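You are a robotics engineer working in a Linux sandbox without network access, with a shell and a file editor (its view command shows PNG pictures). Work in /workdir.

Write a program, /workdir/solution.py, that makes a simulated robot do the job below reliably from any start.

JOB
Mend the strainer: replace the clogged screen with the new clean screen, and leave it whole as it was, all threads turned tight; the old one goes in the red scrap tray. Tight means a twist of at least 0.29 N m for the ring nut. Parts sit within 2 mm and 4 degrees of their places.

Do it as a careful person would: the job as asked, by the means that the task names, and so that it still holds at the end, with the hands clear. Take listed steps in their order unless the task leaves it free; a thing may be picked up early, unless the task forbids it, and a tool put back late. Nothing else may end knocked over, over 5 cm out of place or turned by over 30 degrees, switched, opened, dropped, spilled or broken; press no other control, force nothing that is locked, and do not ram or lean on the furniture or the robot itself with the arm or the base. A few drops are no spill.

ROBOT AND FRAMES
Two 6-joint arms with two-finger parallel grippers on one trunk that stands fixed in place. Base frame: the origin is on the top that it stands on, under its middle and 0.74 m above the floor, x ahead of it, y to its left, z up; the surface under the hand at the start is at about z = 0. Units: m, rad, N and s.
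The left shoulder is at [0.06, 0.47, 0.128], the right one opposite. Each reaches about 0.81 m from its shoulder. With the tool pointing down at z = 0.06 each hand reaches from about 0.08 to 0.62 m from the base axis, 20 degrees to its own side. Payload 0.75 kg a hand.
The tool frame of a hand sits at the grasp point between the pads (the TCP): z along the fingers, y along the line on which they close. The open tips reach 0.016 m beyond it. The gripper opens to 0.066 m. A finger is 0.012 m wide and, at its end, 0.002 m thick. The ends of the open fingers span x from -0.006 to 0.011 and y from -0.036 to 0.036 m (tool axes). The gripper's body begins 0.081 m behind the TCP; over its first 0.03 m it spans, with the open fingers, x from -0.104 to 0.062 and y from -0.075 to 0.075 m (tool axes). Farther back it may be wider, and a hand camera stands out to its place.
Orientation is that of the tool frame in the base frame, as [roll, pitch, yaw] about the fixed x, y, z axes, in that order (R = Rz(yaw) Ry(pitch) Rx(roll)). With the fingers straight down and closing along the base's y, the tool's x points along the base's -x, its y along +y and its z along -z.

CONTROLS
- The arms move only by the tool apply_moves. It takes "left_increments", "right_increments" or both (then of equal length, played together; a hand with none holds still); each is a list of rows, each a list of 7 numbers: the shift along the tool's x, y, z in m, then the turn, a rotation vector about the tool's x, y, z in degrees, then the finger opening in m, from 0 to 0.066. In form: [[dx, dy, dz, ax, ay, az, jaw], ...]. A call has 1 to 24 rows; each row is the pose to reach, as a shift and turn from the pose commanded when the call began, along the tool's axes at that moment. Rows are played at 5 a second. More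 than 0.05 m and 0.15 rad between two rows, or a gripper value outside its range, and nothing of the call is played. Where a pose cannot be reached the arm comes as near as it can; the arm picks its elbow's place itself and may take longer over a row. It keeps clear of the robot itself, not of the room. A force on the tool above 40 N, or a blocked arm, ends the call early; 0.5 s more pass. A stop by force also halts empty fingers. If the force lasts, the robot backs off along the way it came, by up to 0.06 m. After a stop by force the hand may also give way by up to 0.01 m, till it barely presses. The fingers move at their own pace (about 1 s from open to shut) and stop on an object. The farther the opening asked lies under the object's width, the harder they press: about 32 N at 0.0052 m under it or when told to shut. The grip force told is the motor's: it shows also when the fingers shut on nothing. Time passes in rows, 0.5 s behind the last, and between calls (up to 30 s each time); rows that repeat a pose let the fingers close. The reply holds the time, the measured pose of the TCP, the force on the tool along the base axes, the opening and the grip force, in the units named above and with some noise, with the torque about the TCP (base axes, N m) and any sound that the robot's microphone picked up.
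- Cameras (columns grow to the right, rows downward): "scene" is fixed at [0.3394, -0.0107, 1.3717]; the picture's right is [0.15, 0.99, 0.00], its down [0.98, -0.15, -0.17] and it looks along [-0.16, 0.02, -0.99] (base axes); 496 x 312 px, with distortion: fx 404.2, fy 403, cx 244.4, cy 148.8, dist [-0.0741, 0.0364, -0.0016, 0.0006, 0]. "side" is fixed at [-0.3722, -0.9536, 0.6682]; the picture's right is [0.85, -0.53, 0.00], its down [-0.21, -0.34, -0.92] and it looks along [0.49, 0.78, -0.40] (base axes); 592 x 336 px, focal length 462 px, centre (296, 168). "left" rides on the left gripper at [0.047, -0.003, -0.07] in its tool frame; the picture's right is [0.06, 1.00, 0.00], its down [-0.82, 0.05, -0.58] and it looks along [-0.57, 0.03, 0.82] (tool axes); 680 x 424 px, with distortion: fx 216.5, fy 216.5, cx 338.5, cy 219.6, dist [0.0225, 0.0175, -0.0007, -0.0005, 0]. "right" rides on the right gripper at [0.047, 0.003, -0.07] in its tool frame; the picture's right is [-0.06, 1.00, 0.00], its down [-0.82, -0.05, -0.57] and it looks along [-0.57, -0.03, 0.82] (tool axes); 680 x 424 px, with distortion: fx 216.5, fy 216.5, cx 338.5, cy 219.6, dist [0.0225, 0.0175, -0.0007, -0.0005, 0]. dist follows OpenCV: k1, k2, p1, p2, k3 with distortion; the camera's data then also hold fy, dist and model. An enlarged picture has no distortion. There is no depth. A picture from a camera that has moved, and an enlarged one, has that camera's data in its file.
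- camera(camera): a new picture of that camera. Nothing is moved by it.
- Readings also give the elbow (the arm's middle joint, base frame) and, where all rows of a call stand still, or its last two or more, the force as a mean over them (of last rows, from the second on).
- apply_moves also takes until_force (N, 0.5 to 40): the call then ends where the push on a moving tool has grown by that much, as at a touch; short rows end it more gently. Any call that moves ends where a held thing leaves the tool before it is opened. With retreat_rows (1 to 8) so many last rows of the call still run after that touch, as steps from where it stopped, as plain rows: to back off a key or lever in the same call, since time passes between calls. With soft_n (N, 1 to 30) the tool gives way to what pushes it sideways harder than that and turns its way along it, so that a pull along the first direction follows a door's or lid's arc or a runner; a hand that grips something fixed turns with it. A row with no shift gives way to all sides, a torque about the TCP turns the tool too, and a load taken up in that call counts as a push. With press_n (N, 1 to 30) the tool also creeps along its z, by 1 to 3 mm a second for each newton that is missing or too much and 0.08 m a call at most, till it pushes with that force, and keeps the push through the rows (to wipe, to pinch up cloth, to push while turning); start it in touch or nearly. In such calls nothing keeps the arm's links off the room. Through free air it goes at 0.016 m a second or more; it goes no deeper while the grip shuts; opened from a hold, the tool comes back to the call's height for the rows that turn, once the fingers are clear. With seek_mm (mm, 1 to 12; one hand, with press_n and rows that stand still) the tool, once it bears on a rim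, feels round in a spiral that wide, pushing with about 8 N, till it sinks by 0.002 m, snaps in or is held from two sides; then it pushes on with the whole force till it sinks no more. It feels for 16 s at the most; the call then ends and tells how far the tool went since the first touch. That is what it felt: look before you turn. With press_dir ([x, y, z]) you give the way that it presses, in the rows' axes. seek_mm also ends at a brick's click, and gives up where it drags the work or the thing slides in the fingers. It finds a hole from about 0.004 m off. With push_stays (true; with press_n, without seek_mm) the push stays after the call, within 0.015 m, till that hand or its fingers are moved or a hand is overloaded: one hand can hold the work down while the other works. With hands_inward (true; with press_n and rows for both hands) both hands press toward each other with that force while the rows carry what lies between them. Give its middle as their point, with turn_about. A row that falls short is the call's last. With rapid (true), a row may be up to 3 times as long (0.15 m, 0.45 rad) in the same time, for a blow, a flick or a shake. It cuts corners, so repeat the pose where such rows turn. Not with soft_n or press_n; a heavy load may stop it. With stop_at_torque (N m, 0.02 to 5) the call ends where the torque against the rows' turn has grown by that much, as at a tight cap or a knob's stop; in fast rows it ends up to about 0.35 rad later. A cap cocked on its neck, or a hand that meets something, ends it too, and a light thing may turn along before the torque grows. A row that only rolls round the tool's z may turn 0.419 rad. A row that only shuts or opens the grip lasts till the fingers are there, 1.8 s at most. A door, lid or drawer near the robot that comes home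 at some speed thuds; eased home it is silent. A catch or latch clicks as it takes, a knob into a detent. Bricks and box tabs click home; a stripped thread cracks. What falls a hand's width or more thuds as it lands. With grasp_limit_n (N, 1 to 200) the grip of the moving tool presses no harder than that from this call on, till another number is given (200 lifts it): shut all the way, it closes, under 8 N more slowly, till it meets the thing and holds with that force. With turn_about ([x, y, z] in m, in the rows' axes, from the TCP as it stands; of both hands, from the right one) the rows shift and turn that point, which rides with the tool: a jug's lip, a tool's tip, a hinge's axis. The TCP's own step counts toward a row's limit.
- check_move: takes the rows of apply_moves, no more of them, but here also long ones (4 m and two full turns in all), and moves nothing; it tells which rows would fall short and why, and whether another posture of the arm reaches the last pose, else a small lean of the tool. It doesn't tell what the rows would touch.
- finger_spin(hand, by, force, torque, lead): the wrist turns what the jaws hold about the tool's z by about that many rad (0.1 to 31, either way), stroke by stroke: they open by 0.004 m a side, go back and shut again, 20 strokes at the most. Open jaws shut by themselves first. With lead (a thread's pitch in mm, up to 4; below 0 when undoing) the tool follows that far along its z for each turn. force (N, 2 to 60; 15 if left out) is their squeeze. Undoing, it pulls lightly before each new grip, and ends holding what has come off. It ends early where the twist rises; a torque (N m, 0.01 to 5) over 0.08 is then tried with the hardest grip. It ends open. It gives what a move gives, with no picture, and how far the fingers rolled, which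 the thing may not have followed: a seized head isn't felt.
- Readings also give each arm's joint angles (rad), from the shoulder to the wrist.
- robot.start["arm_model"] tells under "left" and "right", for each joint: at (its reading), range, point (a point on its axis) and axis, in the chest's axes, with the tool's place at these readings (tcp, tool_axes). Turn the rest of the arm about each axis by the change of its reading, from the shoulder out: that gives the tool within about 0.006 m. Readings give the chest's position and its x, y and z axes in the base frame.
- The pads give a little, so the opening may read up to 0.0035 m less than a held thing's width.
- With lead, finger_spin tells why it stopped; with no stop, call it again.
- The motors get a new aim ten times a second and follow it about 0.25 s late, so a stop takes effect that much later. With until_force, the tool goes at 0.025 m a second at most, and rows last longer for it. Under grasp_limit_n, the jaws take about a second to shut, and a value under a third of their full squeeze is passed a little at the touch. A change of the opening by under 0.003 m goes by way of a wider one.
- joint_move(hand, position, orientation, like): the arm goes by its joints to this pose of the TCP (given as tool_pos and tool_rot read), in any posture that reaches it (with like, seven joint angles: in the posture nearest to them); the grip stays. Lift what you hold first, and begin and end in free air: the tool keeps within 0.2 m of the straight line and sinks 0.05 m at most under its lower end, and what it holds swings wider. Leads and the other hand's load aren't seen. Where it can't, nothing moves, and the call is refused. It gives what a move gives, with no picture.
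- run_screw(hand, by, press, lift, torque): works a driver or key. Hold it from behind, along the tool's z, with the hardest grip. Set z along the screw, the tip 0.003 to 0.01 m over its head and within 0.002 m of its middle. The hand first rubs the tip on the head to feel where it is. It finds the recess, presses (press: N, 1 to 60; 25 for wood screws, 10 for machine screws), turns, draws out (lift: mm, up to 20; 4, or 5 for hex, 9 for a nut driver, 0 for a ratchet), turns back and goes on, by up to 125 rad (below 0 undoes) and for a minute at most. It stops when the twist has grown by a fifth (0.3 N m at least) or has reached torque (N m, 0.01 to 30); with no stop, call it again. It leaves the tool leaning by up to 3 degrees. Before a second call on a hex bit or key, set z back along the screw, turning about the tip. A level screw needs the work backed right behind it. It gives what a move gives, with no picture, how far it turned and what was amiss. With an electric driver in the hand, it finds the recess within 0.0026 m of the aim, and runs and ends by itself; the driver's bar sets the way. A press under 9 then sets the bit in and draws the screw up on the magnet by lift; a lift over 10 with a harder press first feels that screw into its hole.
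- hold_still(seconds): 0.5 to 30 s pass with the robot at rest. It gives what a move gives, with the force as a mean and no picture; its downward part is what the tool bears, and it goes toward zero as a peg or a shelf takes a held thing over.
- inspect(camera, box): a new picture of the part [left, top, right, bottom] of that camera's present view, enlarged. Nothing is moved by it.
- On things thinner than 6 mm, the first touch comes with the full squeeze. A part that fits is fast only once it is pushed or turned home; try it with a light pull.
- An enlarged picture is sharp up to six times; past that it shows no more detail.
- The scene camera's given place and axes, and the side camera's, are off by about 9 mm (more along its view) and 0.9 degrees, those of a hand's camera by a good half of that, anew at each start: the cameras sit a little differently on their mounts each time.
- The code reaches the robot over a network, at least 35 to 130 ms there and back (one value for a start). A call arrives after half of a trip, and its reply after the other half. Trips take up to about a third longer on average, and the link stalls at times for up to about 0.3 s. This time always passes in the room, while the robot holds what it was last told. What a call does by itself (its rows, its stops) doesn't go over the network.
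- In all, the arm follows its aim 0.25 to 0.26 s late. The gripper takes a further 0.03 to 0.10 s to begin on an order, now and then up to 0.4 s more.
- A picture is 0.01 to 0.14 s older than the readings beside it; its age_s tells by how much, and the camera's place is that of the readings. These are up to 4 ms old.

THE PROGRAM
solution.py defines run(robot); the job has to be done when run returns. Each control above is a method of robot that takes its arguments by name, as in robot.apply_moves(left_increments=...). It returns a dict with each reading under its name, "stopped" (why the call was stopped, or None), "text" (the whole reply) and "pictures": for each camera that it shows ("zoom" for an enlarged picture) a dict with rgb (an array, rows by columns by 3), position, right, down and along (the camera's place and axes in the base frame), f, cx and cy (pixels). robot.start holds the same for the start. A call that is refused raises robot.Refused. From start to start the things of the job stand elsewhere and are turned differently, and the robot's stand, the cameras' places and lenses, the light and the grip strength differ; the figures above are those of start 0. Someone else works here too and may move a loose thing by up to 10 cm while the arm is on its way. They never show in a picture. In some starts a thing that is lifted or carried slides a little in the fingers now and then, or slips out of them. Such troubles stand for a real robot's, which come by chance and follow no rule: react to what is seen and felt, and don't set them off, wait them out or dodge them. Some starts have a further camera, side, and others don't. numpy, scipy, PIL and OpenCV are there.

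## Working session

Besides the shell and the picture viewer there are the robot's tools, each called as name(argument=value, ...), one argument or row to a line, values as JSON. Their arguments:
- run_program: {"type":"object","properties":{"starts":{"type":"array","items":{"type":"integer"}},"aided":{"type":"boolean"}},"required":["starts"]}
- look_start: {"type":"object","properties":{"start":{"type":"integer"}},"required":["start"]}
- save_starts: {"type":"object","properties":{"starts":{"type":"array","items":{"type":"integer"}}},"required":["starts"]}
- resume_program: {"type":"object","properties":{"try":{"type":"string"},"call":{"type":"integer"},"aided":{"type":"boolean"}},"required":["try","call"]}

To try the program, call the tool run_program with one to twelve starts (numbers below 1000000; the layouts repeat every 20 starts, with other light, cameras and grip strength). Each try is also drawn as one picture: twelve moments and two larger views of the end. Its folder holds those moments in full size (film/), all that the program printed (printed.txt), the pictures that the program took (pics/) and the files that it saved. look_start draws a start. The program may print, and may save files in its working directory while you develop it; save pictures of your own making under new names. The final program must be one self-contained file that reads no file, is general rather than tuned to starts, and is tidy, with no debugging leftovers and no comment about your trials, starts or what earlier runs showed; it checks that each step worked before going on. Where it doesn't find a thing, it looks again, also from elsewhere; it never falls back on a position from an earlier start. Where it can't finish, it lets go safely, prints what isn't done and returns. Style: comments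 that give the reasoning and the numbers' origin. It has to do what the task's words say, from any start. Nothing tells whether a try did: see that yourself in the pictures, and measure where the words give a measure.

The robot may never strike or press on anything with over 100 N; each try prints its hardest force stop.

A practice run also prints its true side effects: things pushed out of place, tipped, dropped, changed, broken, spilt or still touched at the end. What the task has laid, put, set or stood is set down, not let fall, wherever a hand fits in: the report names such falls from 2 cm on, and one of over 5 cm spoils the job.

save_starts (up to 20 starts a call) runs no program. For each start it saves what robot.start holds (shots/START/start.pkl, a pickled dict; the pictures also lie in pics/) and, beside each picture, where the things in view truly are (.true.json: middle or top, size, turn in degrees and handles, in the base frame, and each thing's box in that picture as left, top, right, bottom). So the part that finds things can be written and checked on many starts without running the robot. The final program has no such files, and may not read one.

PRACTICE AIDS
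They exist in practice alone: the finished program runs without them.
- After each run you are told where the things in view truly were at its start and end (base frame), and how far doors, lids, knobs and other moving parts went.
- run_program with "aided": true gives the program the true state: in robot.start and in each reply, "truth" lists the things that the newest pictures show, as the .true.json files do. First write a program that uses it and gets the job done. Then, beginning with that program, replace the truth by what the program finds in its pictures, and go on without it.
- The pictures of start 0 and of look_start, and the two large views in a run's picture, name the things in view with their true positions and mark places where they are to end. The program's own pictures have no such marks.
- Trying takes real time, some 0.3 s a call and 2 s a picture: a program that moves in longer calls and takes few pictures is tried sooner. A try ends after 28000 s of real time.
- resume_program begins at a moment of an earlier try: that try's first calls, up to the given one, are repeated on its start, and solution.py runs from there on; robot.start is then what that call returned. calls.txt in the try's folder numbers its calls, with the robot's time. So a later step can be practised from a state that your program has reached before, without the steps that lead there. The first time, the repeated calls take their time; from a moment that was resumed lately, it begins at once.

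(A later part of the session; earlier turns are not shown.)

```bash
cd /workdir && cat src/d_a_place.py src/d_b_carry.py
```

```text
# ---------------------------------------------------------------- the workplace

# Heights of the parts' middles over the bench, as measured on the strainer. The loose nut rests on
# the top of its thread.
SCREEN_SEATED, NUT_TIGHT, NUT_LOOSE = 66 * MM, 46 * MM, 55 * MM


class Workplace:
    """The two arms and what they know of the bench: finding things and getting about."""

    def __init__(self, robot):
        self.robot = robot
        self.arms = [Arm(robot, side) for side in ("left", "right")]
        self.room = Room()
        self.scene = View(robot.start["pictures"]["scene"])
        self.scene.bench_colour = bench_colour(self.scene)
        self.scene_shift = np.eye(4)    # what brings the scene camera into line with the hands' cameras
        self.plate = None
        self.turner = None              # the arm nearer the strainer, which works the nut
        # Whole pictures for the map, with the joint angles: their true poses are known only later.
        self.shots = [(arm, arm.q, arm.lens.picture) for arm in self.arms]
        self.places = {}                # where each loose thing was last seen
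        self.glimpses = {}              # where it last showed from afar, which may be 2 cm off

    def on_head(self, z):
        return raised(self.plate, z)

    def at_strainer(self, pose):
        return apart(pose, self.plate) < 0.015

    def names_at(self, place):
        """What stands right at this pose: a hand that works there has to come close to it."""
        names = [thing.name for thing, pose in self.places.items() if apart(pose, place) < 0.015]
        return names + [STRAINER] if self.at_strainer(place) else names

    def by_strainer(self, place, beside=0.02, beyond=0.042):
        """Whether place is this near the plate (80 x 136 mm); by default, so that a thing may lean on it or a barb."""
        return np.all(abs(apply(inverse(self.plate), [*place[:2], 0])[:2]) < [0.04 + beside, 0.068 + beyond])

    def remember(self, thing, pose):
        self.places[thing] = pose
        self.room.note_thing(thing, pose)

    def forget(self, thing):
        self.places.pop(thing, None)
        self.room.posts.pop(thing.name, None)

    def nearest_arm(self, place):
        return min((arm for arm in self.arms if arm.load is None), key=lambda arm: norm(arm.shoulder[:2] - place))

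    # -- the first look round

    def survey(self):
        """Find the strainer, calibrate both arms on its screws and map the bench."""
        for arm in self.arms:
            arm.move(arm.rest)      # back toward the shoulder, away from whatever stands ahead
            view = arm.picture()
            arm.bench_colour = bench_colour(view)
            self.shots.append((arm, arm.q, view.picture))
            self.calibrate_mount(arm)
        if self.plate is None:
            self.find_strainer()
        for arm in sorted(self.arms, key=lambda arm: arm is not self.turner):
            self.calibrate(arm)
            arm.swing(arm.lookout(self.plate[:2, 3], 0.25, 0.0))
            arm.swing(arm.rest)
        nut = recognise(self.scene_picture(around(self.plate, (0.07, 0.07), (0, 0.06))), COVER, self.plate[:2, 3],
                        NUT_TIGHT - COVER.half)
        if nut is not None:
            self.scene_shift = frame([*(self.plate - nut)[:2, 3], 0]) @ self.scene_shift
        for arm, q, picture in self.shots:
            self.room.carve(View(picture, arm.pose_at(q) @ arm.mount, arm.bench_colour))
        self.room.note(STRAINER, self.plate,
                       [([0, 0, 0], 0.03, 0.047)] + [([0, y, 0], 0.04, 0.036) for y in (-0.045, 0, 0.045)])
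        self.remember(COVER, self.on_head(NUT_TIGHT))
        self.remember(CLOGGED, self.on_head(SCREEN_SEATED))
        self.locate(TRAY)
        self.locate(CLEAN)

    @staticmethod
    def calibrate_mount(arm):
        """The fingers show only against a light background, so turn the hand until they have one."""
        for yaw in (0, -50, 50, -100, 100):
            if yaw:
                arm.move(spun(arm.rest, np.sign(arm.shoulder[1]) * yaw * DEG))
            if arm.calibrate_mount():
                return
        raise Failed(f"the {arm.side} camera does not show its fingers clearly")

    def find_strainer(self):
        """Find the blue nut and confirm it by the plate's screws."""
        for picture in self.cameras():
            nut = self.sight_from(picture, COVER, NUT_TIGHT - COVER.half)
            if nut is not None:
                place = nut[:2, 3]
                arm = self.nearest_arm(place)
                for back, yaw in ((0.02, 0), (0.05, 40), (0.0, -40)):
                    arm.swing(arm.lookout(place - [back, 0], 0.29, yaw * DEG))
                    seen = arm.find_plate(place, around(upright(place, 0), (0.09, 0.09), (0, 0.04)))
                    if seen is not None:
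                        self.plate, self.turner = upright(seen[:2, 3], 0, np.arctan2(seen[1, 0], seen[0, 0])), arm
                        return
        raise Failed("the strainer is nowhere to be seen")

    def calibrate(self, arm):
        """Fit the arm to sightings of the plate in several postures."""
        side = np.sign(arm.shoulder[1])
        # Shift from the plate (m), height (m) and the camera's heading from the arm's own (degrees).
        for x, y, z, yaw in ((-0.02, 0, 0.25, 70), (-0.03, 0.07, 0.21, 10), (-0.01, -0.03, 0.2, -70),
                             (0, 0.01, 0.16, 0), (-0.02, 0.03, 0.17, 90), (0, 0, 0.17, -90), (0, 0.04, 0.18, 40)):
            if len(arm.sightings) == 4:
                break
            place = self.plate[:2, 3]
            arm.swing(arm.lookout(place + [x, side * y], z, arm.bearing(place) + side * yaw * DEG))
            self.shots.append((arm, arm.q, arm.picture().picture))
            half = 0.072 if arm.sightings else 0.095
            seen = arm.find_plate(place, around(self.plate, (half - 0.025, half), (0, 0.04)))
            if seen is not None:
                if seen[:3, 0] @ self.plate[:3, 0] < 0:     # the plate looks the same turned about
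                    seen = seen @ upright([0, 0], 0, np.pi)
                arm.sightings.append((arm.q, inverse(seen) @ arm.pose))
                self.plate = arm.calibrate(self.plate, plate_is_known=arm is not self.turner)
        if len(arm.sightings) < 2:
            raise Failed(f"the {arm.side} camera does not show the strainer's screws")

    # -- finding things

    def scene_picture(self, points=None):
        if points is None:
            picture = self.robot.camera(camera="scene")["pictures"]["scene"]
        else:
            picture = enlarged(self.robot, "scene", self.scene.posed(self.scene_shift @ self.scene.pose), points)
        return View(picture, self.scene_shift @ View(picture).pose, self.scene.bench_colour)

    def cameras(self, moving=True):
        """Ways to take a picture: as things stand, with the hands out of the way, then from new places."""
        pictures = [self.scene_picture] + [arm.picture for arm in self.arms]
        yield from pictures
        if not moving:
            return
        free = [arm for arm in self.arms if arm.load is None]
        for arm in free:
            self.withdraw(arm)
        yield from pictures
        for x, y, yaw in ((0.16, 0.1, 0), (0.1, 0.1, -120), (0.3, 0.2, -30), (0.25, 0.35, 40), (0.0, 0.22, -120)):
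            for arm in free:
                side = np.sign(arm.shoulder[1])
                self.travel(arm, arm.lookout(np.array([x, side * y]), 0.3, side * yaw * DEG))
                yield arm.picture
                self.withdraw(arm)
            yield self.scene_picture

    def sight_from(self, picture, thing, floor=0.0, closely=False):
        """The thing's pose if this camera shows it. With closely, a hand goes to look where it is by the strainer."""
        places = [place for place in candidates(picture(), thing) if not self.room.is_built_up(place)]
        for place in places[:6]:
            if closely and self.by_strainer(place):
                pose = self.look_closely(thing, place)
            else:
                half = thing.radius + 0.04
                pose = recognise(picture(around(upright(place, 0), (half, half), (0, 0.06))), thing, place, floor)
            if pose is not None and not self.room.is_built_up(pose[:2, 3]):
                return pose
        return None

    def look_closely(self, thing, place):
        """The pose of a thing that may have fallen onto the strainer, at any height and slant."""
        view = self.overlook(place).sight(self.plate, around(upright(place, 0), (0.06, 0.06), (0, 0.1)))
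        pose = track(view, thing, self.on_head(NUT_LOOSE if thing is COVER else SCREEN_SEATED), STAYING, 8 * MM)
        if pose is None or apart(pose, self.plate) > 3 * MM:
            pose = self.on_bench(view, thing, place)
        if pose is None:
            pose = recognise(view, thing, place, 0.02, leaning=True)
        return None if pose is None or apply(pose, thing.points)[:, 2].min() < -6 * MM else pose

    def on_bench(self, view, thing, place):
        """The pose of the thing if it rests on the bench near place, which it cannot where the plate is."""
        pose = recognise(view, thing, place)
        return None if pose is None or self.by_strainer(pose[:3, 3], 0.008, 0.008) else pose

    def locate(self, thing):
        """Where the thing was last seen; if that no longer holds, it is searched for."""
        cameras = self.cameras()
        while thing not in self.places:
            picture = next(cameras, None)
            if picture is None:
                raise Failed(f"the {thing.name} is nowhere to be seen")
            pose = self.sight_from(picture, thing, closely=thing is not TRAY)
            if pose is not None:
                self.remember(thing, pose)
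        return self.places[thing]

    def glance(self, thing):
        """Note it if a camera shows, as things stand, that someone has moved the thing."""
        for picture in self.cameras(moving=False):
            pose = self.sight_from(picture, thing)
            if pose is not None:
                if all(apart(pose, known[thing]) > 0.02 for known in (self.places, self.glimpses) if thing in known):
                    self.remember(thing, pose)
                self.glimpses[thing] = pose
                return

    def examine(self, arm, thing, pose):
        """The thing's pose from close by, given roughly where it is; None if it is not there."""
        half = max(thing.radius, thing.half) + (0.008 if self.at_strainer(pose) else 0.025)
        box = around(frame(pose[:3, 3]), (half, half), (-thing.half, thing.half + 0.005))
        view = arm.sight(self.plate, box) if self.by_strainer(pose[:3, 3]) else arm.picture(box)
        seen = track(view, thing, pose, STAYING, 12 * MM)
        return self.on_bench(view, thing, pose[:2, 3]) if seen is None else seen

    def measure(self, thing):
        """Go and examine the thing with a free hand; if it is not there, search for it."""
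        for _ in range(2):
            pose = self.locate(thing)
            seen = self.examine(self.overlook(pose[:2, 3]), thing, pose)
            if seen is not None:
                self.remember(thing, seen)
                break
            self.forget(thing)
        return self.locate(thing)

    # -- getting about

    def travel(self, arm, goal):
        """Go to goal by the lowest way that keeps clear, if need be by way of the resting place."""
        for other in self.arms:
            if other is not arm and other.load is None and goal is not arm.rest:
                self.withdraw(other)
        slim = finger_points(arm.jaw if arm.load is None else arm.load.width)
        if arm.load is not None:
            slim = np.vstack([slim, apply(arm.held, arm.load.points[::10])])
        ways = []
        for z in (0.0, 0.1, 0.12, 0.14, 0.165, 0.2, 0.24):
            over = arm.posture(arm.overhead(goal, z))
            for detour in ([], [arm.posture(at_height(arm.rest, max(z, 0.15)))]) if over is not None else ():
                try:
                    path = arm.line(arm.q, arm.overhead(arm.pose, z))
                    for q in detour + [over]:
                        path += arm.sweep(path[-1], q)
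                    path += arm.line(over, goal)
                except Mishap:
                    continue
                crowding = self.room.crowding([arm.pose_at(q) for q in path], slim, floor=0.0)
                ways.append((crowding.max(1).sum() + z + 0.3 * len(detour), path))
            if ways and min(cost for cost, _ in ways) < z + 0.02:
                break
        if not ways:
            raise Mishap(f"the {arm.side} arm finds no way to {goal[:3, 3].round(3)}")
        arm.go(min(ways, key=lambda way: way[0])[1])

    def withdraw(self, arm):
        if apart(arm.pose, arm.rest) > 0.03:
            self.travel(arm, arm.rest)

    def overlook(self, place):
        """Bring the nearer hand over place, clear of the whole strainer's height. Gives that arm."""
        arm = self.nearest_arm(place)
        poses = [arm.lookout(place, 0.15, arm.bearing(place) + yaw * DEG) for yaw in (0, -40, 40, -80, 80)]
        self.travel(arm, poses[self.room.crowding(poses, finger_points(OPEN)).sum(0).argmin()])
        return arm


# ---------------------------------------------------------------- picking and placing

HOVER = 0.06                    # over a grip: the fingertips clear the thing's top by 2 cm
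SPINS = np.arange(0, 360, 15) * DEG
# A hand tipped this far costs as much as one of its corners touching the map: tipping is mostly for reach.
DEAR_PITCH = 12 * DEG
# A grip that cannot deliver still serves to put the thing down in the open, where a better one is
# to be had. That is a last resort: it costs twice as much as standing a lying screen up in one go.
RELAY = 60
# The nut sinks onto the bowl's flange when the bowl is lifted: from the head, and from the bench.
SINK_ON_HEAD, SINK_ON_BENCH = NUT_LOOSE - NUT_TIGHT, 5 * MM


def in_fingers(tool, pose):
    """A round thing's pose in the tool's frame: its z toward the hand, its y squared by the closing jaws."""
    held = inverse(tool) @ pose
    axis = held[:3, 2] * np.copysign(1, -held[2, 2])
    return tipped(frame(held[:3, 3] * [1, 0, 1]), np.arctan2(axis[0], axis[2]))


def holds(goals, held):
    """The tool poses that put a round thing, held like this, at one of the goals."""
    return [spun(goal, spin) @ inverse(held) for goal in goals for spin in SPINS]


class Carrier(Workplace):
    """Takes things up and sets them down, by sight."""

    def hung(self, thing, pose):
        """The pose that the thing's coloured part takes when the gripped part is lifted from there."""
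        if thing is not COVER:
            return pose
        return raised(pose, -(SINK_ON_HEAD if self.at_strainer(pose) else SINK_ON_BENCH))

    def grip_pose(self, thing, pose, yaw, pitch):
        """The tool's pose on the thing. On one that lies, the fingers close across it, nearest to yaw."""
        axis = pose[:3, 2] * np.copysign(1, pose[2, 2])
        point = pose[:3, 3] + thing.grip * axis[2] * axis
        if lean(pose) > 20 * DEG:
            yaw += wrapped(2 * (np.arctan2(axis[1], axis[0]) - yaw)) / 2
            # The fingers' corners have to stay above the bench, or above the plate where it is that near.
            floor = SCREWS[0, 2] if self.by_strainer(point, 0.038, 0.038) else 4 * MM
            point[2] = max(point[2], floor + (16 * np.cos(pitch) + 9 * abs(np.sin(pitch))) * MM)
        return downward(point, point[2], yaw, pitch)

    def best_pose(self, arm, tools, thing, pose, hover=HOVER):
        """The cost and the best of these tool poses for work on the thing at pose, reached also from above."""
        tools = [tool for tool in tools if tool[2, 2] < -0.45]
        without = [thing.name] + self.names_at(pose)
        costs = self.room.crowding(tools, finger_points(OPEN), without).sum(0) if tools else np.zeros(0)
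        # The arm gives way most easily across its own plane, and a held part pivots most easily
        # along the tool's x: with the two together, the arm yields before the part does.
        costs += [0.15 * abs(tool[:2, 0] @ heading(arm.bearing(tool[:3, 3]))) + (lean(tool) / DEAR_PITCH) ** 2
                  for tool in tools]
        for k in np.argsort(costs):
            if arm.may_try(tools[k]) and arm.may_try(raised(tools[k], hover)):
                return costs[k], tools[k]
        return np.inf, None

    def plan_grip(self, thing, pose, goals):
        """The arm, yaw and pitch to take the thing from pose such that it can also be brought to a goal."""
        best = (np.inf,)
        for pitch in np.array([0, 10, 15, 20, 25, 30, -30, 40, -40, 50, -50]) * DEG:
            if (pitch / DEAR_PITCH) ** 2 > best[0] or (pitch < 0 and thing is COVER and lean(pose) < 20 * DEG):
                continue        # tipped back, the camera would look down the bowl, which hides the nut
            for arm in self.arms:
                grips = [self.grip_pose(thing, pose, yaw, pitch) for yaw in SPINS]
                cost, grip = self.best_pose(arm, grips, thing, pose)
                if grip is not None:
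                    cost += min(RELAY, self.best_pose(arm, holds(goals, in_fingers(grip, pose)), thing, goals[0])[0])
                    cost += 0.1 * (arm is not self.turner)
                    if cost < best[0]:
                        best = (cost, arm, np.arctan2(-grip[0, 1], grip[1, 1]), pitch)
        if best[0] == np.inf:
            raise Failed(f"no arm can reach the {thing.name}")
        return best[1:]

    def pick(self, thing, goals):
        """Close a hand on the thing, looking again at each stage of the approach. Gives that arm."""
        pose = self.locate(thing)
        arm, yaw, pitch = self.plan_grip(thing, self.hung(thing, pose), goals)
        self.travel(arm, raised(self.grip_pose(thing, self.hung(thing, pose), yaw, pitch), HOVER))
        for height, leeway in ((0.025, 0.025), (0.0, 0.008), (0.0, 0.008)):
            seen = self.examine(arm, thing, pose)
            if seen is None:
                self.forget(thing)
                raise Mishap(f"the {thing.name} is no longer where it was")
            self.remember(thing, seen)
            if apart(seen, pose) > leeway or abs(seen[:3, 2] @ pose[:3, 2]) < np.cos(20 * DEG):
                raise Mishap(f"the {thing.name} has moved")
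            pose = seen
            grip = self.grip_pose(thing, self.hung(thing, pose), yaw, pitch)
            if apart(grip, arm.pose) > 5 * MM:
                arm.move(at_height(grip, arm.pose[2, 3]))
            arm.settle(raised(grip, height), within=(1.5 if height else 0.8) * MM)
        arm.set_jaw(0.0)
        self.forget(thing)
        if not -4 * MM < arm.width - thing.width < 2 * MM:      # with the tray's wall caught too, it is 3 mm more
            raise Mishap(f"the fingers did not close on the {thing.name}")
        arm.load = thing
        arm.gripped = arm.held = in_fingers(arm.pose, self.hung(thing, pose))
        return arm

    def lift(self, arm, height, firm=False):
        arm.move(raised(arm.pose, height), pace=7 * MM)
        self.check_hold(arm, firm)

    @staticmethod
    def check_hold(arm, firm=False):
        """Measure how the load sits in the fingers.

        A slide's length shows only to about 5 mm: enough to set the load down, not to fit it into the
        strainer. That needs a firm hold.
        """
        thing, gripped = arm.load, arm.gripped
        if abs(arm.width - thing.width) > 5 * MM:
            raise Mishap(f"the {thing.name} has slipped from the fingers")
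        box = around(arm.pose @ gripped, (thing.radius + 0.01,) * 2, (-thing.half - 0.022, thing.half + 0.006))
        view = arm.picture(box).posed(arm.mount)

        def fit(start, spread):
            return fit_near(view, thing, start, spread, 15 * MM, pivot=np.eye(4))
        held, badness = fit(gripped, IN_HAND)
        if badness > 0.15 or norm(difference(held, gripped)[:3]) > 3 * MM:
            slid = inverse(arm.pose) @ raised(arm.pose @ gripped, -14 * MM)
            held, badness = min((held, badness + 0.03), fit(gripped, PIVOTED), fit(slid, SLID), key=lambda fit: fit[1])
        if badness > MISFIT:
            raise Mishap(f"the {thing.name} does not show in the fingers")
        arm.held = held
        if firm and norm(difference(held, gripped)[:3]) > 8 * MM:
            raise Mishap(f"the {thing.name} has slid in the fingers")

    def hover(self, arm, goals, height):
        """Bring the load to this height over a goal. Gives that goal, turned as suits the arm."""
        _, tool = self.best_pose(arm, holds(goals, arm.held), arm.load, goals[0], height)
        if tool is None:
            raise Mishap(f"the {arm.side} arm cannot put the {arm.load.name} down as it is held")
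        self.travel(arm, raised(tool, height))
        return tool @ arm.held

    def align(self, arm, goal):
        """Bring the load, wherever it has slid to in the fingers, to goal: within 1 mm over the strainer."""
        precise = self.at_strainer(goal)
        within = (1 if precise else 3) * MM
        for _ in range(5):
            arm.settle(goal @ inverse(arm.held), 0.6 * within, lever=0.035)
            if precise:
                arm.sight(self.plate)
            self.check_hold(arm, firm=precise)
            miss = difference(goal, arm.pose @ arm.held)
            if norm(miss[:2]) < within and abs(miss[2]) < 3 * within and norm(miss[3:5]) < 2.5 * DEG:
                return

    @staticmethod
    def lower(arm, goal):
        """Go down in 4 mm steps until the hand stays behind. Gives how far above goal the load came to rest.

        The soft arm then presses with a few newtons, too little for the force reading to tell.
        Friction too can keep it 4 mm behind, but stalls it only on the first step.
        """
        tool, before = goal @ inverse(arm.held), np.inf
        arm.relax()
        for height in np.arange(-10 * MM, arm.pose[2, 3] - tool[2, 3] - 2 * MM, 4 * MM)[::-1]:
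            arm.move(raised(tool, height), pace=2 * MM, blind=True)
            z = arm.pose[2, 3]
            if z - arm.aimed[2, 3] > (3.5 if before - z < 1.5 * MM else 7) * MM:
                break
            before = z
        short = arm.pose[2, 3] - tool[2, 3]
        arm.relax()
        return short

    def let_go(self, arm, pose):
        """Open by 8 mm a side, which stays clear of the tray's walls, and rise off the thing left at pose."""
        thing, arm.load = arm.load, None
        arm.set_jaw(thing.width + 16 * MM)
        self.remember(thing, raised(pose, pose[2, 3] - self.hung(thing, pose)[2, 3]))
        arm.move(raised(arm.pose, HOVER), pace=8 * MM)
        arm.set_jaw(OPEN)

    def parking(self, arm, thing):
        """The poses in which the thing may rest on a bare spot near the strainer; a screen, in both arms' reach."""
        x, y = np.meshgrid(np.arange(-0.2, 0.21, 0.01), np.arange(-0.3, 0.31, 0.01))
        spots = self.plate[:3, 3] + np.stack([x, y, 0 * x + 0.01], -1).reshape(-1, 3)
        reach = norm(spots[:, :2] - arm.shoulder[:2])
        room = np.minimum(self.room.map_gaps(spots), self.room.known_gaps(spots))
        score = (np.minimum(room, 0.09) - 0.1 * norm(spots - self.plate[:3, 3])
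                 - 0.1 * abs(reach - 0.3) - (reach < 0.22) - (reach > 0.5))
        for other in self.arms if thing is not COVER else ():
            score -= 0.3 * np.maximum(0, norm(spots[:, :2] - other.shoulder[:2]) - 0.55)
        return [self.hung(thing, pose) for pose in thing.rests(spots[score.argmax()])]

    def recover(self):
        """Set down what a hand still holds, and get the hands off everything."""
        for arm in self.arms:
            arm.read(self.robot.hold_still(seconds=0.5))
            arm.relax()
            if arm.load is not None and arm.width < 8 * MM:
                arm.load = None
            if arm.load is None and arm.jaw < OPEN:
                arm.set_jaw(OPEN, grasp_limit_n=200)
            if arm.pose[2, 3] < 0.13:
                arm.move(arm.overhead(arm.pose, 0.15 if arm.load is COVER else 0.13), pace=8 * MM)
            if arm.load is not None:
                goal = self.hover(arm, self.parking(arm, arm.load), 0.035)
                self.lower(arm, goal)
                self.let_go(arm, goal)
```

```bash
cd /workdir && cat src/d_c_job.py src/c_arm.py
```

```text
# ---------------------------------------------------------------- the job

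LEAD = 3 * MM                   # the thread's pitch
THREAD_TURNS = 3.4              # the nut comes free after 3 to 3.4 turns
STROKE = 150 * DEG
NUT_GRIP = 10 * MM              # over the nut's middle: the fingertips end 3 mm above its lower edge
# Torque readings (N m). They hold up to 0.15 of the wrist's own friction, so TIGHT leaves well over
# the 0.29 asked for; the fingers slip on the nut at about 0.9. A free nut runs at under 0.1.
TIGHT, ENOUGH, JAMMED = 0.6, 0.48, 0.35
TRAY_FLOOR = 4 * MM
MISHAPS = 15                    # how many are put right before the job is given up


class Job(Carrier):

    def __init__(self, robot):
        super().__init__(robot)
        self.turns_on = THREAD_TURNS    # how far the nut has to be undone to come free
        self.scrapped = self.seated = self.tight = False

    # -- the nut

    def stroke_range(self):
        """The headings between which the hand turns on the nut with most room around it."""
        yaws = self.turner.bearing(self.plate[:3, 3]) + np.arange(-135, 136, 15) * DEG
        poses = [self.at_nut(NUT_TIGHT, yaw) for yaw in yaws]
        costs = self.room.crowding(poses, finger_points(OPEN), self.names_at(self.plate)).sum(0)
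        costs += 0.01 * abs(yaws - yaws.mean())
        low = yaws[np.convolve(costs, np.ones(round(STROKE / (15 * DEG)) + 1), "valid").argmin()]
        return low, low + STROKE

    def at_nut(self, z, yaw):
        return downward(self.plate[:2, 3], z + NUT_GRIP, yaw)

    def nut_height(self, z):
        """The height of the nut's middle, expected at z; the picture tells it to about 1.5 mm."""
        seen = self.examine(self.turner, COVER, self.on_head(z))
        if seen is None or apart(seen, self.plate) > 3 * MM or seen[2, 3] > NUT_LOOSE + 5 * MM:
            self.forget(COVER)
            raise Mishap("the ring nut does not sit squarely on the strainer")
        z = np.clip(seen[2, 3], NUT_TIGHT, NUT_LOOSE)
        self.remember(COVER, self.on_head(z))
        return z

    def reach_nut(self, yaw):
        """Come down over the bowl; the open fingers have only 3.5 mm to spare beside the nut. Gives its height."""
        arm, z = self.turner, np.clip(self.locate(COVER)[2, 3], NUT_TIGHT, NUT_LOOSE)
        self.travel(arm, raised(self.at_nut(z, yaw), 0.08))
        for height in (0.08, 0.03):
            arm.settle(raised(self.at_nut(z, yaw), height), 1 * MM)
            z = self.nut_height(z)
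        arm.settle(raised(self.at_nut(z, yaw), 0.03))
        arm.settle(self.at_nut(z, yaw), pace=6 * MM)
        return z

    def grip_nut(self, z, yaw):
        arm = self.turner
        arm.settle(self.at_nut(z, yaw), 1 * MM)
        arm.set_jaw(0.0)
        if abs(arm.width - 58 * MM) > 3 * MM:
            raise Mishap("the fingers did not close on the ring nut")

    def release_nut(self):
        self.turner.relax()
        self.turner.set_jaw(OPEN)

    def roll(self, angle, rise, pace=0.125, **options):
        """Turn the gripped nut about the vertical; above 0 undoes. Gives the angle turned and why it stopped."""
        arm = self.turner
        before = arm.pose
        stop = arm.play(arm.line(arm.aim, raised(spun(arm.aimed, angle), rise), turn_pace=pace), blind=True, **options)
        turned = difference(arm.pose, before)[5]
        self.turns_on -= turned / (2 * np.pi)
        return turned, stop

    def wind_up(self, limit):
        """Tighten a degree at a time, which adds about 0.05 N m, up to limit. Gives the most that was felt."""
        arm, most = self.turner, 0.0
        for _ in range(20):
            self.roll(-1 * DEG, 0.0)
            arm.read(self.robot.hold_still(seconds=0.6))
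            most = max(most, arm.reply[arm.side + "_wrist_torque"][2])
            if most >= limit:
                break
        return most

    def unscrew(self):
        low, _ = self.stroke_range()
        z = self.reach_nut(low)
        while self.turns_on > 0:
            self.grip_nut(z, low)
            rise = min(LEAD * STROKE / (2 * np.pi), NUT_LOOSE - z)
            _, stop = self.roll(STROKE, rise)
            self.release_nut()
            if stop:
                raise Mishap(f"undoing the ring nut was stopped: {stop}")
            z = self.nut_height(z + rise)
        self.turner.move(raised(self.turner.pose, 0.07), pace=0.012)

    # -- the steps

    def take_cover_off(self):
        if self.turns_on > 0:
            self.unscrew()
        self.glance(TRAY)
        if not self.scrapped:
            self.glance(CLEAN)
        goals = self.parking(self.turner, COVER)
        arm = self.pick(COVER, goals)
        # A light pull: of 8 mm commanded, a free bowl rises by 4 mm or more, one on the thread by under 1.5.
        before = arm.pose
        arm.move(raised(arm.aimed, 8 * MM), pace=2 * MM, blind=True)
        if arm.pose[2, 3] - before[2, 3] < 2.5 * MM:
            arm.relax()
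            self.let_go(arm, before @ arm.held)
            self.turns_on = 0.8
            raise Mishap("the ring nut is still on its thread")
        self.lift(arm, 0.065)
        goal = self.hover(arm, goals, 0.025)
        self.align(arm, raised(goal, 0.015))
        self.lower(arm, goal)
        self.let_go(arm, goal)

    def scrap_clogged(self):
        arm = self.pick(CLOGGED, CLOGGED.rests(self.measure(TRAY)[:3, 3], TRAY_FLOOR))
        self.lift(arm, 0.035)
        for _ in range(3):
            tray = self.locate(TRAY)
            goal = self.hover(arm, CLOGGED.rests(tray[:3, 3], TRAY_FLOOR), 0.06)
            self.check_hold(arm)
            view = arm.picture(around(tray, (0.1, 0.09), (0, 0.02)))
            # The hand hides too much of the tray to measure it anew, but a shift of 15 mm shows.
            if overlap(view, TRAY, tray, [silhouette(view, apply(arm.pose @ arm.held, CLOGGED.points))]) > 0.75:
                break
            self.forget(TRAY)
        else:
            raise Mishap("the scrap tray does not show under the hand")
        self.align(arm, raised(goal, 0.045))
        self.align(arm, raised(goal, 0.012))
        self.lower(arm, goal)
        self.let_go(arm, goal)
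        self.check_scrap()

    def check_scrap(self):
        self.scrapped = False
        x, y, z = (inverse(self.measure(TRAY)) @ self.measure(CLOGGED))[:3, 3]
        # Within the walls (120 x 100 mm inside), and no higher than when it stands on the floor.
        if abs(x) > 0.055 or abs(y) > 0.045 or z > 0.022:
            raise Mishap("the clogged screen is not in the tray")
        self.scrapped = True

    def is_seated(self, pose):
        """A screen that has missed the spigot stands 8 mm high or leans."""
        return (pose is not None and apart(pose, self.plate) < 2 * MM and lean(pose) < 3.5 * DEG
                and abs(pose[2, 3] - SCREEN_SEATED) < 3 * MM)

    def check_clean(self, arm, least):
        """Look through the bowl for the clean screen's yellow top ring, at least this strong."""
        ring = apply(self.on_head(SCREEN_SEATED), prism(14.5, 28, 28))
        view = arm.picture(around(self.plate, (0.03, 0.03), (0.06, 0.1)))
        if np.median(sample(yellow(view), view.project(ring))) < least:
            self.seated = False
            self.forget(CLEAN)
            raise Mishap("the clean screen does not show through the bowl")

    def bring_over_head(self, arm, z, height):
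        """Align the load this high over its place on the head, where its middle is at z. Gives that place."""
        goal = self.hover(arm, [self.on_head(z)], height)
        self.align(arm, raised(goal, height))
        return goal

    def set_on_head(self, arm, goal, height):
        """Align the load once more at this height, lower it to goal and let go.

        The bowl goes in only within 2 mm, else it stays 5.5 mm high on the rim: then feel around.
        """
        shifts = [np.r_[2 * MM * heading(angle * DEG), 0, 0, 0, 0] for angle in (0, 120, 240, 60, 180, 300)]
        for shift in [np.zeros(6)] * 2 + shifts:
            place = nudged(goal, shift)
            self.align(arm, raised(place, height))
            if self.lower(arm, place) < 4 * MM:
                self.let_go(arm, goal)
                return
            arm.move(raised(place, height) @ inverse(arm.held), pace=4 * MM)
        raise Mishap(f"the {arm.load.name} does not go all the way down")

    def seat_clean(self):
        goal = self.on_head(SCREEN_SEATED)
        if CLEAN not in self.places or not self.at_strainer(self.places[CLEAN]):
            self.glance(CLEAN)
        if self.is_seated(self.locate(CLEAN)):
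            arm = self.overlook(self.plate[:2, 3])
        else:
            arm = self.pick(CLEAN, [goal])
            self.lift(arm, 0.03, firm=True)
            self.set_on_head(arm, self.bring_over_head(arm, SCREEN_SEATED, 0.03), 0.014)
        self.forget(CLEAN)
        seen = self.examine(arm, CLEAN, goal)
        if seen is not None:
            self.remember(CLEAN, seen)
        if not self.is_seated(seen):
            raise Mishap("the clean screen is not seated")
        self.seated = True

    def put_cover_on(self):
        arm = self.pick(COVER, [self.on_head(NUT_TIGHT)])
        self.lift(arm, 0.03, firm=True)
        goal = self.bring_over_head(arm, NUT_TIGHT, 0.08)       # 23 mm over the screen
        self.check_clean(arm, 0.1)
        self.set_on_head(arm, goal, 0.014)                      # 5 mm over the thread
        self.turns_on = 0.0
        self.check_clean(arm, 0.4)

    def screw_on(self):
        _, high = self.stroke_range()
        z = self.reach_nut(high)
        for _ in range(16):
            self.grip_nut(z, high)
            # Slowly where the thread may catch or bottom, as the stop comes 0.3 s late. The hand sinks
            # a little faster than the thread, which keeps the nut pressed onto it.
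            pace = 0.125 if NUT_TIGHT + 2.5 * MM < z < NUT_LOOSE - 2 * MM else 0.06
            turned, stop = self.roll(-STROKE, -2 * MM, pace, stop_at_torque=0.2)
            z += LEAD * turned / (2 * np.pi)
            torque = self.wind_up(TIGHT if z < NUT_TIGHT + 3 * MM else JAMMED) if stop else 0.0
            self.release_nut()
            z = self.nut_height(z)
            if z < NUT_TIGHT + 3 * MM:
                if torque >= ENOUGH:
                    self.tight = True
                    return
            elif torque >= JAMMED or self.turns_on > 1.5 + (NUT_LOOSE - z) / LEAD:
                break
        self.turns_on = min(self.turns_on, 0.4 + (NUT_LOOSE - z) / LEAD)
        self.seated = False
        raise Mishap("the ring nut does not run down its thread")

    def clear_away(self):
        self.recover()
        self.check_scrap()

    def next_step(self):
        """What is to be done next, going by what has been seen; a mishap may so lead back a step."""
        if STRAINER not in self.room.posts:
            return self.survey
        if self.tight:
            return self.clear_away if self.scrapped else self.scrap_clogged
        if self.at_strainer(self.locate(COVER)):
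            return self.screw_on if self.seated else self.take_cover_off
        if not self.scrapped:
            return self.scrap_clogged
        return self.put_cover_on if self.seated else self.seat_clean

    def mend(self):
        for mishaps in range(MISHAPS + 1):
            try:
                if mishaps:
                    self.recover()
                while (step := self.next_step()) != self.clear_away:
                    step()
                return self.clear_away()
            except Mishap as mishap:
                print(f"Trying again: {mishap}.")
                if self.turns_on <= 0:
                    self.seated = False     # whatever went wrong may have knocked the screen
        raise Failed("too many mishaps")

    def left_to_do(self):
        steps = {"the clogged screen is not in the tray": self.scrapped,
                 "the clean screen is not known to be seated": self.seated,
                 "the ring nut has not been tightened on it": self.tight}
        return [text for text, done in steps.items() if not done]


def run(robot):
    job = Job(robot)
    try:
        job.mend()
        print("Done: the clean screen is in, the nut is tight and the clogged screen is in the tray.")
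    except (Failed, robot.Refused) as failure:
        print(f"Stopped, as {failure}. Not done: {'; '.join(job.left_to_do()) or 'the last check'}.")
    for _ in range(3):
        try:
            job.recover()
            for arm in job.arms:
                job.withdraw(arm)
            return
        except (Failed, robot.Refused) as failure:
            print(f"The hands are not yet clear: {failure}.")

# ---------------------------------------------------------------- the arms

OPEN = 0.066
# How far the wrist goes from the shoulder. The stretched arm spans 0.606 m, but there the joints'
# friction alone reads as the 40 N that stop a move; at this distance it reads about 30 N.
REACH = 0.565
# Half the band within which friction holds each joint still while its command changes (rad),
# measured by stepping the command to and fro.
FRICTION_BAND = np.array([2.7, 18.0, 7.5, 2.0, 4.5, 3.5]) * 1e-3
# How far the joints' zeros (rad) and the arm's foot (m) are usually off their readings.
CALIBRATION_SPREAD = np.r_[np.array([0.7, 0.5, 0.6, 2.0, 2.0, 2.0]) * DEG, 7 * MM, 4 * MM, 4 * MM]


class Arm:
    """One arm, moved in true poses: readings are corrected by what its camera saw of the plate."""

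    def __init__(self, robot, side):
        self.robot, self.side = robot, side
        start = robot.start
        model = start["arm_model"][side]
        used = [i for i, axis in enumerate(model["axis"]) if any(axis)]
        chest = frame(start["chest position"], np.array(start["chest axes"]).T)
        self.axes = np.array(model["axis"])[used] @ chest[:3, :3].T
        self.axes /= norm(self.axes)[:, None]
        self.pivots = apply(chest, np.array(model["point"])[used])
        self.shoulder = self.pivots[1]
        self.zero = np.array(model["at"])[used]
        self.limits = np.array(model["range"])[used]
        u, _, vt = np.linalg.svd(np.array(model["tool_axes"]).T)
        self.home = chest @ frame(model["tcp"], u @ vt)
        self.hand_length = norm(self.home[:3, 3] - self.pivots[4])
        self.rest = downward([0.2, np.sign(self.shoulder[1]) * 0.3], 0.3, 0.0)
        self.used = used
        self.reach = REACH                  # for planning grips
        self.barred = []                    # poses that it failed to get to
        self.q = np.array(start[side + "_joint angles"])[used]
        self.calibration = np.zeros(9)      # joint zeros and the foot's shift
        self.sightings = []                 # joint readings with the tool's true pose at them
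        self.touch_up = np.eye(4)           # what the last sighting added to the calibration
        self.jaw = OPEN
        self.read(start)
        self.aim = self.q                   # the joint angles that the last move aimed at
        self.bench_colour = None
        self.load = None                    # the thing in the fingers
        self.gripped = self.held = None     # its pose in the tool's frame when taken, and when last seen
        self.lens = View(start["pictures"][side])
        self.told_mount = inverse(self.forward(self.q)[0]) @ self.lens.pose
        self.mount = self.told_mount

    # -- kinematics

    def forward(self, q):
        """The tool's pose at these joint angles, and its Jacobian."""
        pose, axes, pivots = np.eye(4), [], []
        for axis, pivot, angle in zip(self.axes, self.pivots, q - self.zero):
            axes.append(pose[:3, :3] @ axis)
            pivots.append(apply(pose, pivot))
            turn = rotation(axis * angle)
            pose = pose @ frame(pivot - turn @ pivot, turn)
        pose = pose @ self.home
        return pose, np.c_[np.cross(axes, pose[:3, 3] - np.array(pivots)), axes].T

    def solve(self, goal, q):
        """Joint angles near q for this pose, or None."""
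        for _ in range(30):
            pose, jacobian = self.forward(q)
            miss = difference(goal, pose)
            if abs(miss).max() < 1e-6:
                return q
            step = np.linalg.solve(jacobian.T @ jacobian + 1e-7 * np.eye(6), jacobian.T @ miss)
            q = q + step * min(1, 0.4 / abs(step).max())
        return None

    def modelled(self, q, calibration):
        return frame(calibration[6:]) @ self.forward(q + calibration[:6])[0]

    def pose_at(self, q):
        return self.touch_up @ self.modelled(q, self.calibration)

    @property
    def pose(self):
        return self.pose_at(self.q)

    def joints_for(self, goal, near):
        """The readings at which the tool truly is at goal, or None if it cannot be there."""
        offsets = self.calibration[:6]
        q = self.solve(frame(-self.calibration[6:]) @ inverse(self.touch_up) @ goal, near + offsets)
        if q is None:
            return None
        q = q - offsets
        return q if np.all((q > self.limits[:, 0] + 0.05) & (q < self.limits[:, 1] - 0.05)) else None

    def posture(self, goal, reach=REACH):
        """Joint angles for goal with the elbow up and bent, as at the start; None if out of reach."""
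        wrist = apply(goal, [0, 0, -self.hand_length]) - self.shoulder
        if norm(wrist) > reach or norm(wrist[:2]) < 0.15:
            return None
        q, ahead = self.zero.copy(), self.home[:3, 3] - self.shoulder
        q[0] += self.axes[0, 2] * wrapped(np.arctan2(wrist[1], wrist[0]) - np.arctan2(ahead[1], ahead[0]))
        turn = self.forward(q)[0][:3, :3].T @ goal[:3, :3]
        roll = np.sign(self.axes[5] @ self.home[:3, 2]) * np.arctan2(-turn[0, 1], turn[1, 1])
        q[5] = wrapped(q[5] + roll)
        q = self.joints_for(goal, q)
        return q if q is not None and q[4] > 0.25 and abs(q[5]) < 2.8 else None

    def lookout(self, place, z, yaw):
        """The pose over place, drawn toward the shoulder as far as the reach demands."""
        inward = (self.shoulder[:2] - place) / norm(self.shoulder[:2] - place)
        for back in np.arange(0, 0.4, 0.01):
            pose = downward(place + back * inward, z, yaw)
            if self.posture(pose) is not None:
                return pose
        raise Failed(f"the {self.side} arm cannot look at {place.round(3)}")

    def overhead(self, pose, z):
        """The pose raised to the height z, or as far toward it as the arm reaches."""
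        for height in np.arange(z, pose[2, 3], -0.01):
            if self.posture(at_height(pose, height)) is not None:
                return at_height(pose, height)
        return pose

    def bearing(self, place):
        """The heading from the shoulder to place."""
        return np.arctan2(*(place[:2] - self.shoulder[:2])[::-1])

    # -- readings and pictures

    def read(self, reply):
        self.reply = reply
        self.width = reply[self.side + "_gripper_width"]
        told = frame(reply[self.side + "_tool_pos"],
                     Rotation.from_euler("xyz", reply[self.side + "_tool_rot"]).as_matrix())
        # The tool's pose is told more finely than the joint angles, which come in whole milliradians.
        rounded = np.array(reply[self.side + "_joint angles"])[self.used]
        fine = self.solve(told, rounded)
        self.q = rounded if fine is None else fine

    def picture(self, points=None):
        """A picture of the hand's camera at its true pose; enlarged on these points, if given."""
        if points is None:
            picture = self.robot.camera(camera=self.side)["pictures"][self.side]
        else:
            picture = enlarged(self.robot, self.side, self.lens.posed(self.pose @ self.mount), points)
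        fingers = finger_outlines(View(picture, self.mount), self.width)
        return View(picture, self.pose @ self.mount, self.bench_colour, fingers)

    def sharp_picture(self, points):
        """Like picture, in twice the detail: each quarter is enlarged by itself."""
        whole = self.picture(points)
        view = View(dict(rgb=cv2.resize(whole.rgb, None, fx=2, fy=2), f=2 * whole.focal[0],
                         cx=2 * whole.centre[0] + 0.5, cy=2 * whole.centre[1] + 0.5), whole.pose,
                    whole.bench_colour, [2 * outline for outline in whole.fingers])
        width, height = whole.size
        for left, top in product((0, width), (0, height)):
            pixels = np.stack(np.meshgrid(left + np.arange(width), top + np.arange(height)), -1)
            rays = apply(view.pose, np.dstack([(pixels - view.centre) / view.focal, np.ones((height, width))]))
            part = self.picture(rays[::height - 1, ::width - 1].reshape(-1, 3))
            pixels = part.project(rays)
            np.copyto(view.rgb[top:top + height, left:left + width], sample(part.rgb, pixels),
                      where=part.shows(pixels, 0)[..., None])
        return view

    def find_plate(self, place, points):
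        """The plate's pose near place, or None. A blurry camera shows the screws only when enlarged further."""
        seen = search_plate(self.picture(points), place)
        return search_plate(self.sharp_picture(points), place) if seen is None else seen

    def calibrate_mount(self):
        corners = [[x, y, z] for x, z in ((0.022, 0.016), (-0.02, -0.015)) for y in (-0.056, 0.056)]
        view = self.picture(apply(self.pose, corners))
        mount = fit_mount(view.posed(self.told_mount), self.jaw)
        if mount is not None:
            self.mount = mount
        return mount is not None

    def calibrate(self, plate, plate_is_known):
        """Fit the joints' zeros to the sightings; the plate's place and turn too, if still open."""
        def placed(x):
            return plate if plate_is_known else nudged(plate, np.r_[x[9:11], 0, 0, 0, x[11]])

        def misses(x):
            poses = [difference(placed(x) @ tool, self.modelled(q, x[:9])) for q, tool in self.sightings]
            return np.r_[(np.array(poses) / np.r_[[0.5 * MM] * 3, [0.15 * DEG] * 3]).ravel(), x / spread]
        spread = np.r_[CALIBRATION_SPREAD, 0.1, 0.1, 1.0]
        x = least_squares(misses, np.r_[self.calibration, 0, 0, 0], x_scale=spread).x
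        self.calibration, self.touch_up = x[:9], np.eye(4)
        return placed(x)

    def sight(self, plate, points=()):
        """Correct the pose by a picture of the plate's screws, which also shows these points."""
        screws, spread = around(plate, (0.04, 0.068), (0.01, 0.035)), np.r_[[2 * MM] * 3, [0.4 * DEG] * 3]
        view = self.picture(np.vstack([screws, *points]))
        seen, count = refine_plate(view, plate, spread, 5 * MM)
        if not count:
            seen, count = refine_plate(self.sharp_picture(screws), plate, spread, 5 * MM)
        self.touch_up = plate @ inverse(seen) @ self.touch_up
        return view.posed(self.pose @ self.mount)

    # -- motion

    def play(self, path, blind=False, band=FRICTION_BAND, **options):
        """Go through these joint angles. Gives why the robot stopped early, or None.

        Each joint's command leads by the friction band the way it turns, and ends in the band's
        middle, where the joint does not creep. Rows count from the last command, which no reading
        tells. In free air it is taken to lie at the joints, which corrects any sag. In touch that
        would add up to ever more force, so a blind move counts from where the last one aimed.
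        """
        aim, lead = self.aim if blind else self.q, np.zeros(6)
        commands = [self.forward(aim)[0]]
        for q in path:
            turning = abs(q - aim) > 0.8e-3
            aim, lead = np.where(turning, q, aim), np.where(turning, np.sign(q - aim) * band, lead)
            last = commands[-1]
            step = difference(self.forward(aim + lead)[0], last)
            count = int(max(norm(step[:3]) / 0.045, norm(step[3:]) / 0.14)) + 1     # a row's limits
            commands += [nudged(last, step * (k + 1) / count) for k in range(count)]
        commands += [commands[-1], self.forward(aim)[0]]
        for first in range(0, len(commands) - 1, 24):
            shifts = [inverse(commands[first]) @ pose for pose in commands[first + 1:first + 25]]
            rows = [[*shift[:3, 3].tolist(), *(rotation_vector(shift[:3, :3]) / DEG).tolist(), self.jaw]
                    for shift in shifts]
            self.read(self.robot.apply_moves(**{self.side + "_increments": rows}, **options))
            stop = self.reply["stopped"] or "out of reach" in self.reply["text"] and "it would meet the robot itself"
            if stop:
                self.aim = self.q
                return stop
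        self.aim = aim
        return None

    @property
    def aimed(self):
        return self.pose_at(self.aim)

    def line(self, q, goal, pace=0.025, turn_pace=0.125):
        """Joint angles from q straight to goal, by at most pace (m) and turn_pace (rad) a row."""
        start, path = self.pose_at(q), [q]
        change = difference(goal, start)
        count = int(max(norm(change[:3]) / pace, norm(change[3:]) / turn_pace)) + 1
        for k in range(1, count + 1):
            path.append(self.joints_for(nudged(start, change * k / count), path[-1]))
            if path[-1] is None:
                raise Mishap(f"the {self.side} arm cannot reach {goal[:3, 3].round(3)}")
        return path[1:]

    def sweep(self, q, end):
        """Joint angles evenly from q to end: unlike a line, this never winds the wrist past its stop."""
        count = int(max(norm(self.pose_at(end)[:3, 3] - self.pose_at(q)[:3, 3]) / 0.025,
                        abs(end - q).max() / 0.11)) + 1
        return [q + (end - q) * (k + 1) / count for k in range(count)]

    def go(self, path, **options):
        stop = self.play(path, **options)
        if stop:
            if "force" in stop:
                self.reach = max(self.reach - 0.01, 0.53)   # in case it was the friction
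            if "held thing" not in stop:
                self.barred.append(self.pose_at(path[-1]))
            raise Mishap(f"the {self.side} arm was stopped: {stop}")

    def move(self, goal, pace=0.025, blind=False):
        self.go(self.line(self.aim if blind else self.q, goal, pace), blind=blind)

    def swing(self, goal):
        self.go(self.sweep(self.q, self.posture(goal)))

    def settle(self, goal, within=0.7 * MM, lever=0.0, pace=0.012):
        """Go to goal and correct what friction leaves, judged at the point lever beyond the TCP."""
        for _ in range(4):
            miss = apply(goal, [0, 0, lever]) - apply(self.pose, [0, 0, lever])
            turn = norm(difference(goal, self.pose)[3:])
            if norm(miss[:2]) < within and abs(miss[2]) < 2 * within and turn < within / MM * 1.5 * DEG:
                return
            self.move(goal, pace)
        if norm(difference(goal, self.pose)[:3]) > 9 * MM:      # friction leaves up to 5 mm
            self.barred.append(goal)
            raise Mishap(f"something is in the {self.side} hand's way")

    def may_try(self, goal):
        """Whether goal is within reach, and unlike the poses that the arm failed to get to."""
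        return self.posture(goal, self.reach) is not None and not any(
            apart(goal, pose) < 0.015 and norm(difference(goal, pose)[3:]) < 20 * DEG for pose in self.barred)

    def relax(self):
        """Take back whatever the command lies beyond the thing that the hand touches."""
        self.play([self.q], blind=True, band=0.0)

    def set_jaw(self, width, **options):
        self.jaw = float(width)
        self.play([self.aim] * 2, blind=True, **options)


def enlarged(robot, camera, view, points):
    """A new picture of the part of this camera's view that holds the points."""
    pixels = view.project(points)
    low = np.clip(pixels.min(0), 0, view.size - 30)
    high = np.clip(pixels.max(0), low + 30, view.size)
    return robot.inspect(camera=camera, box=[int(v) for v in (*low, *high)])["pictures"]["zoom"]
```

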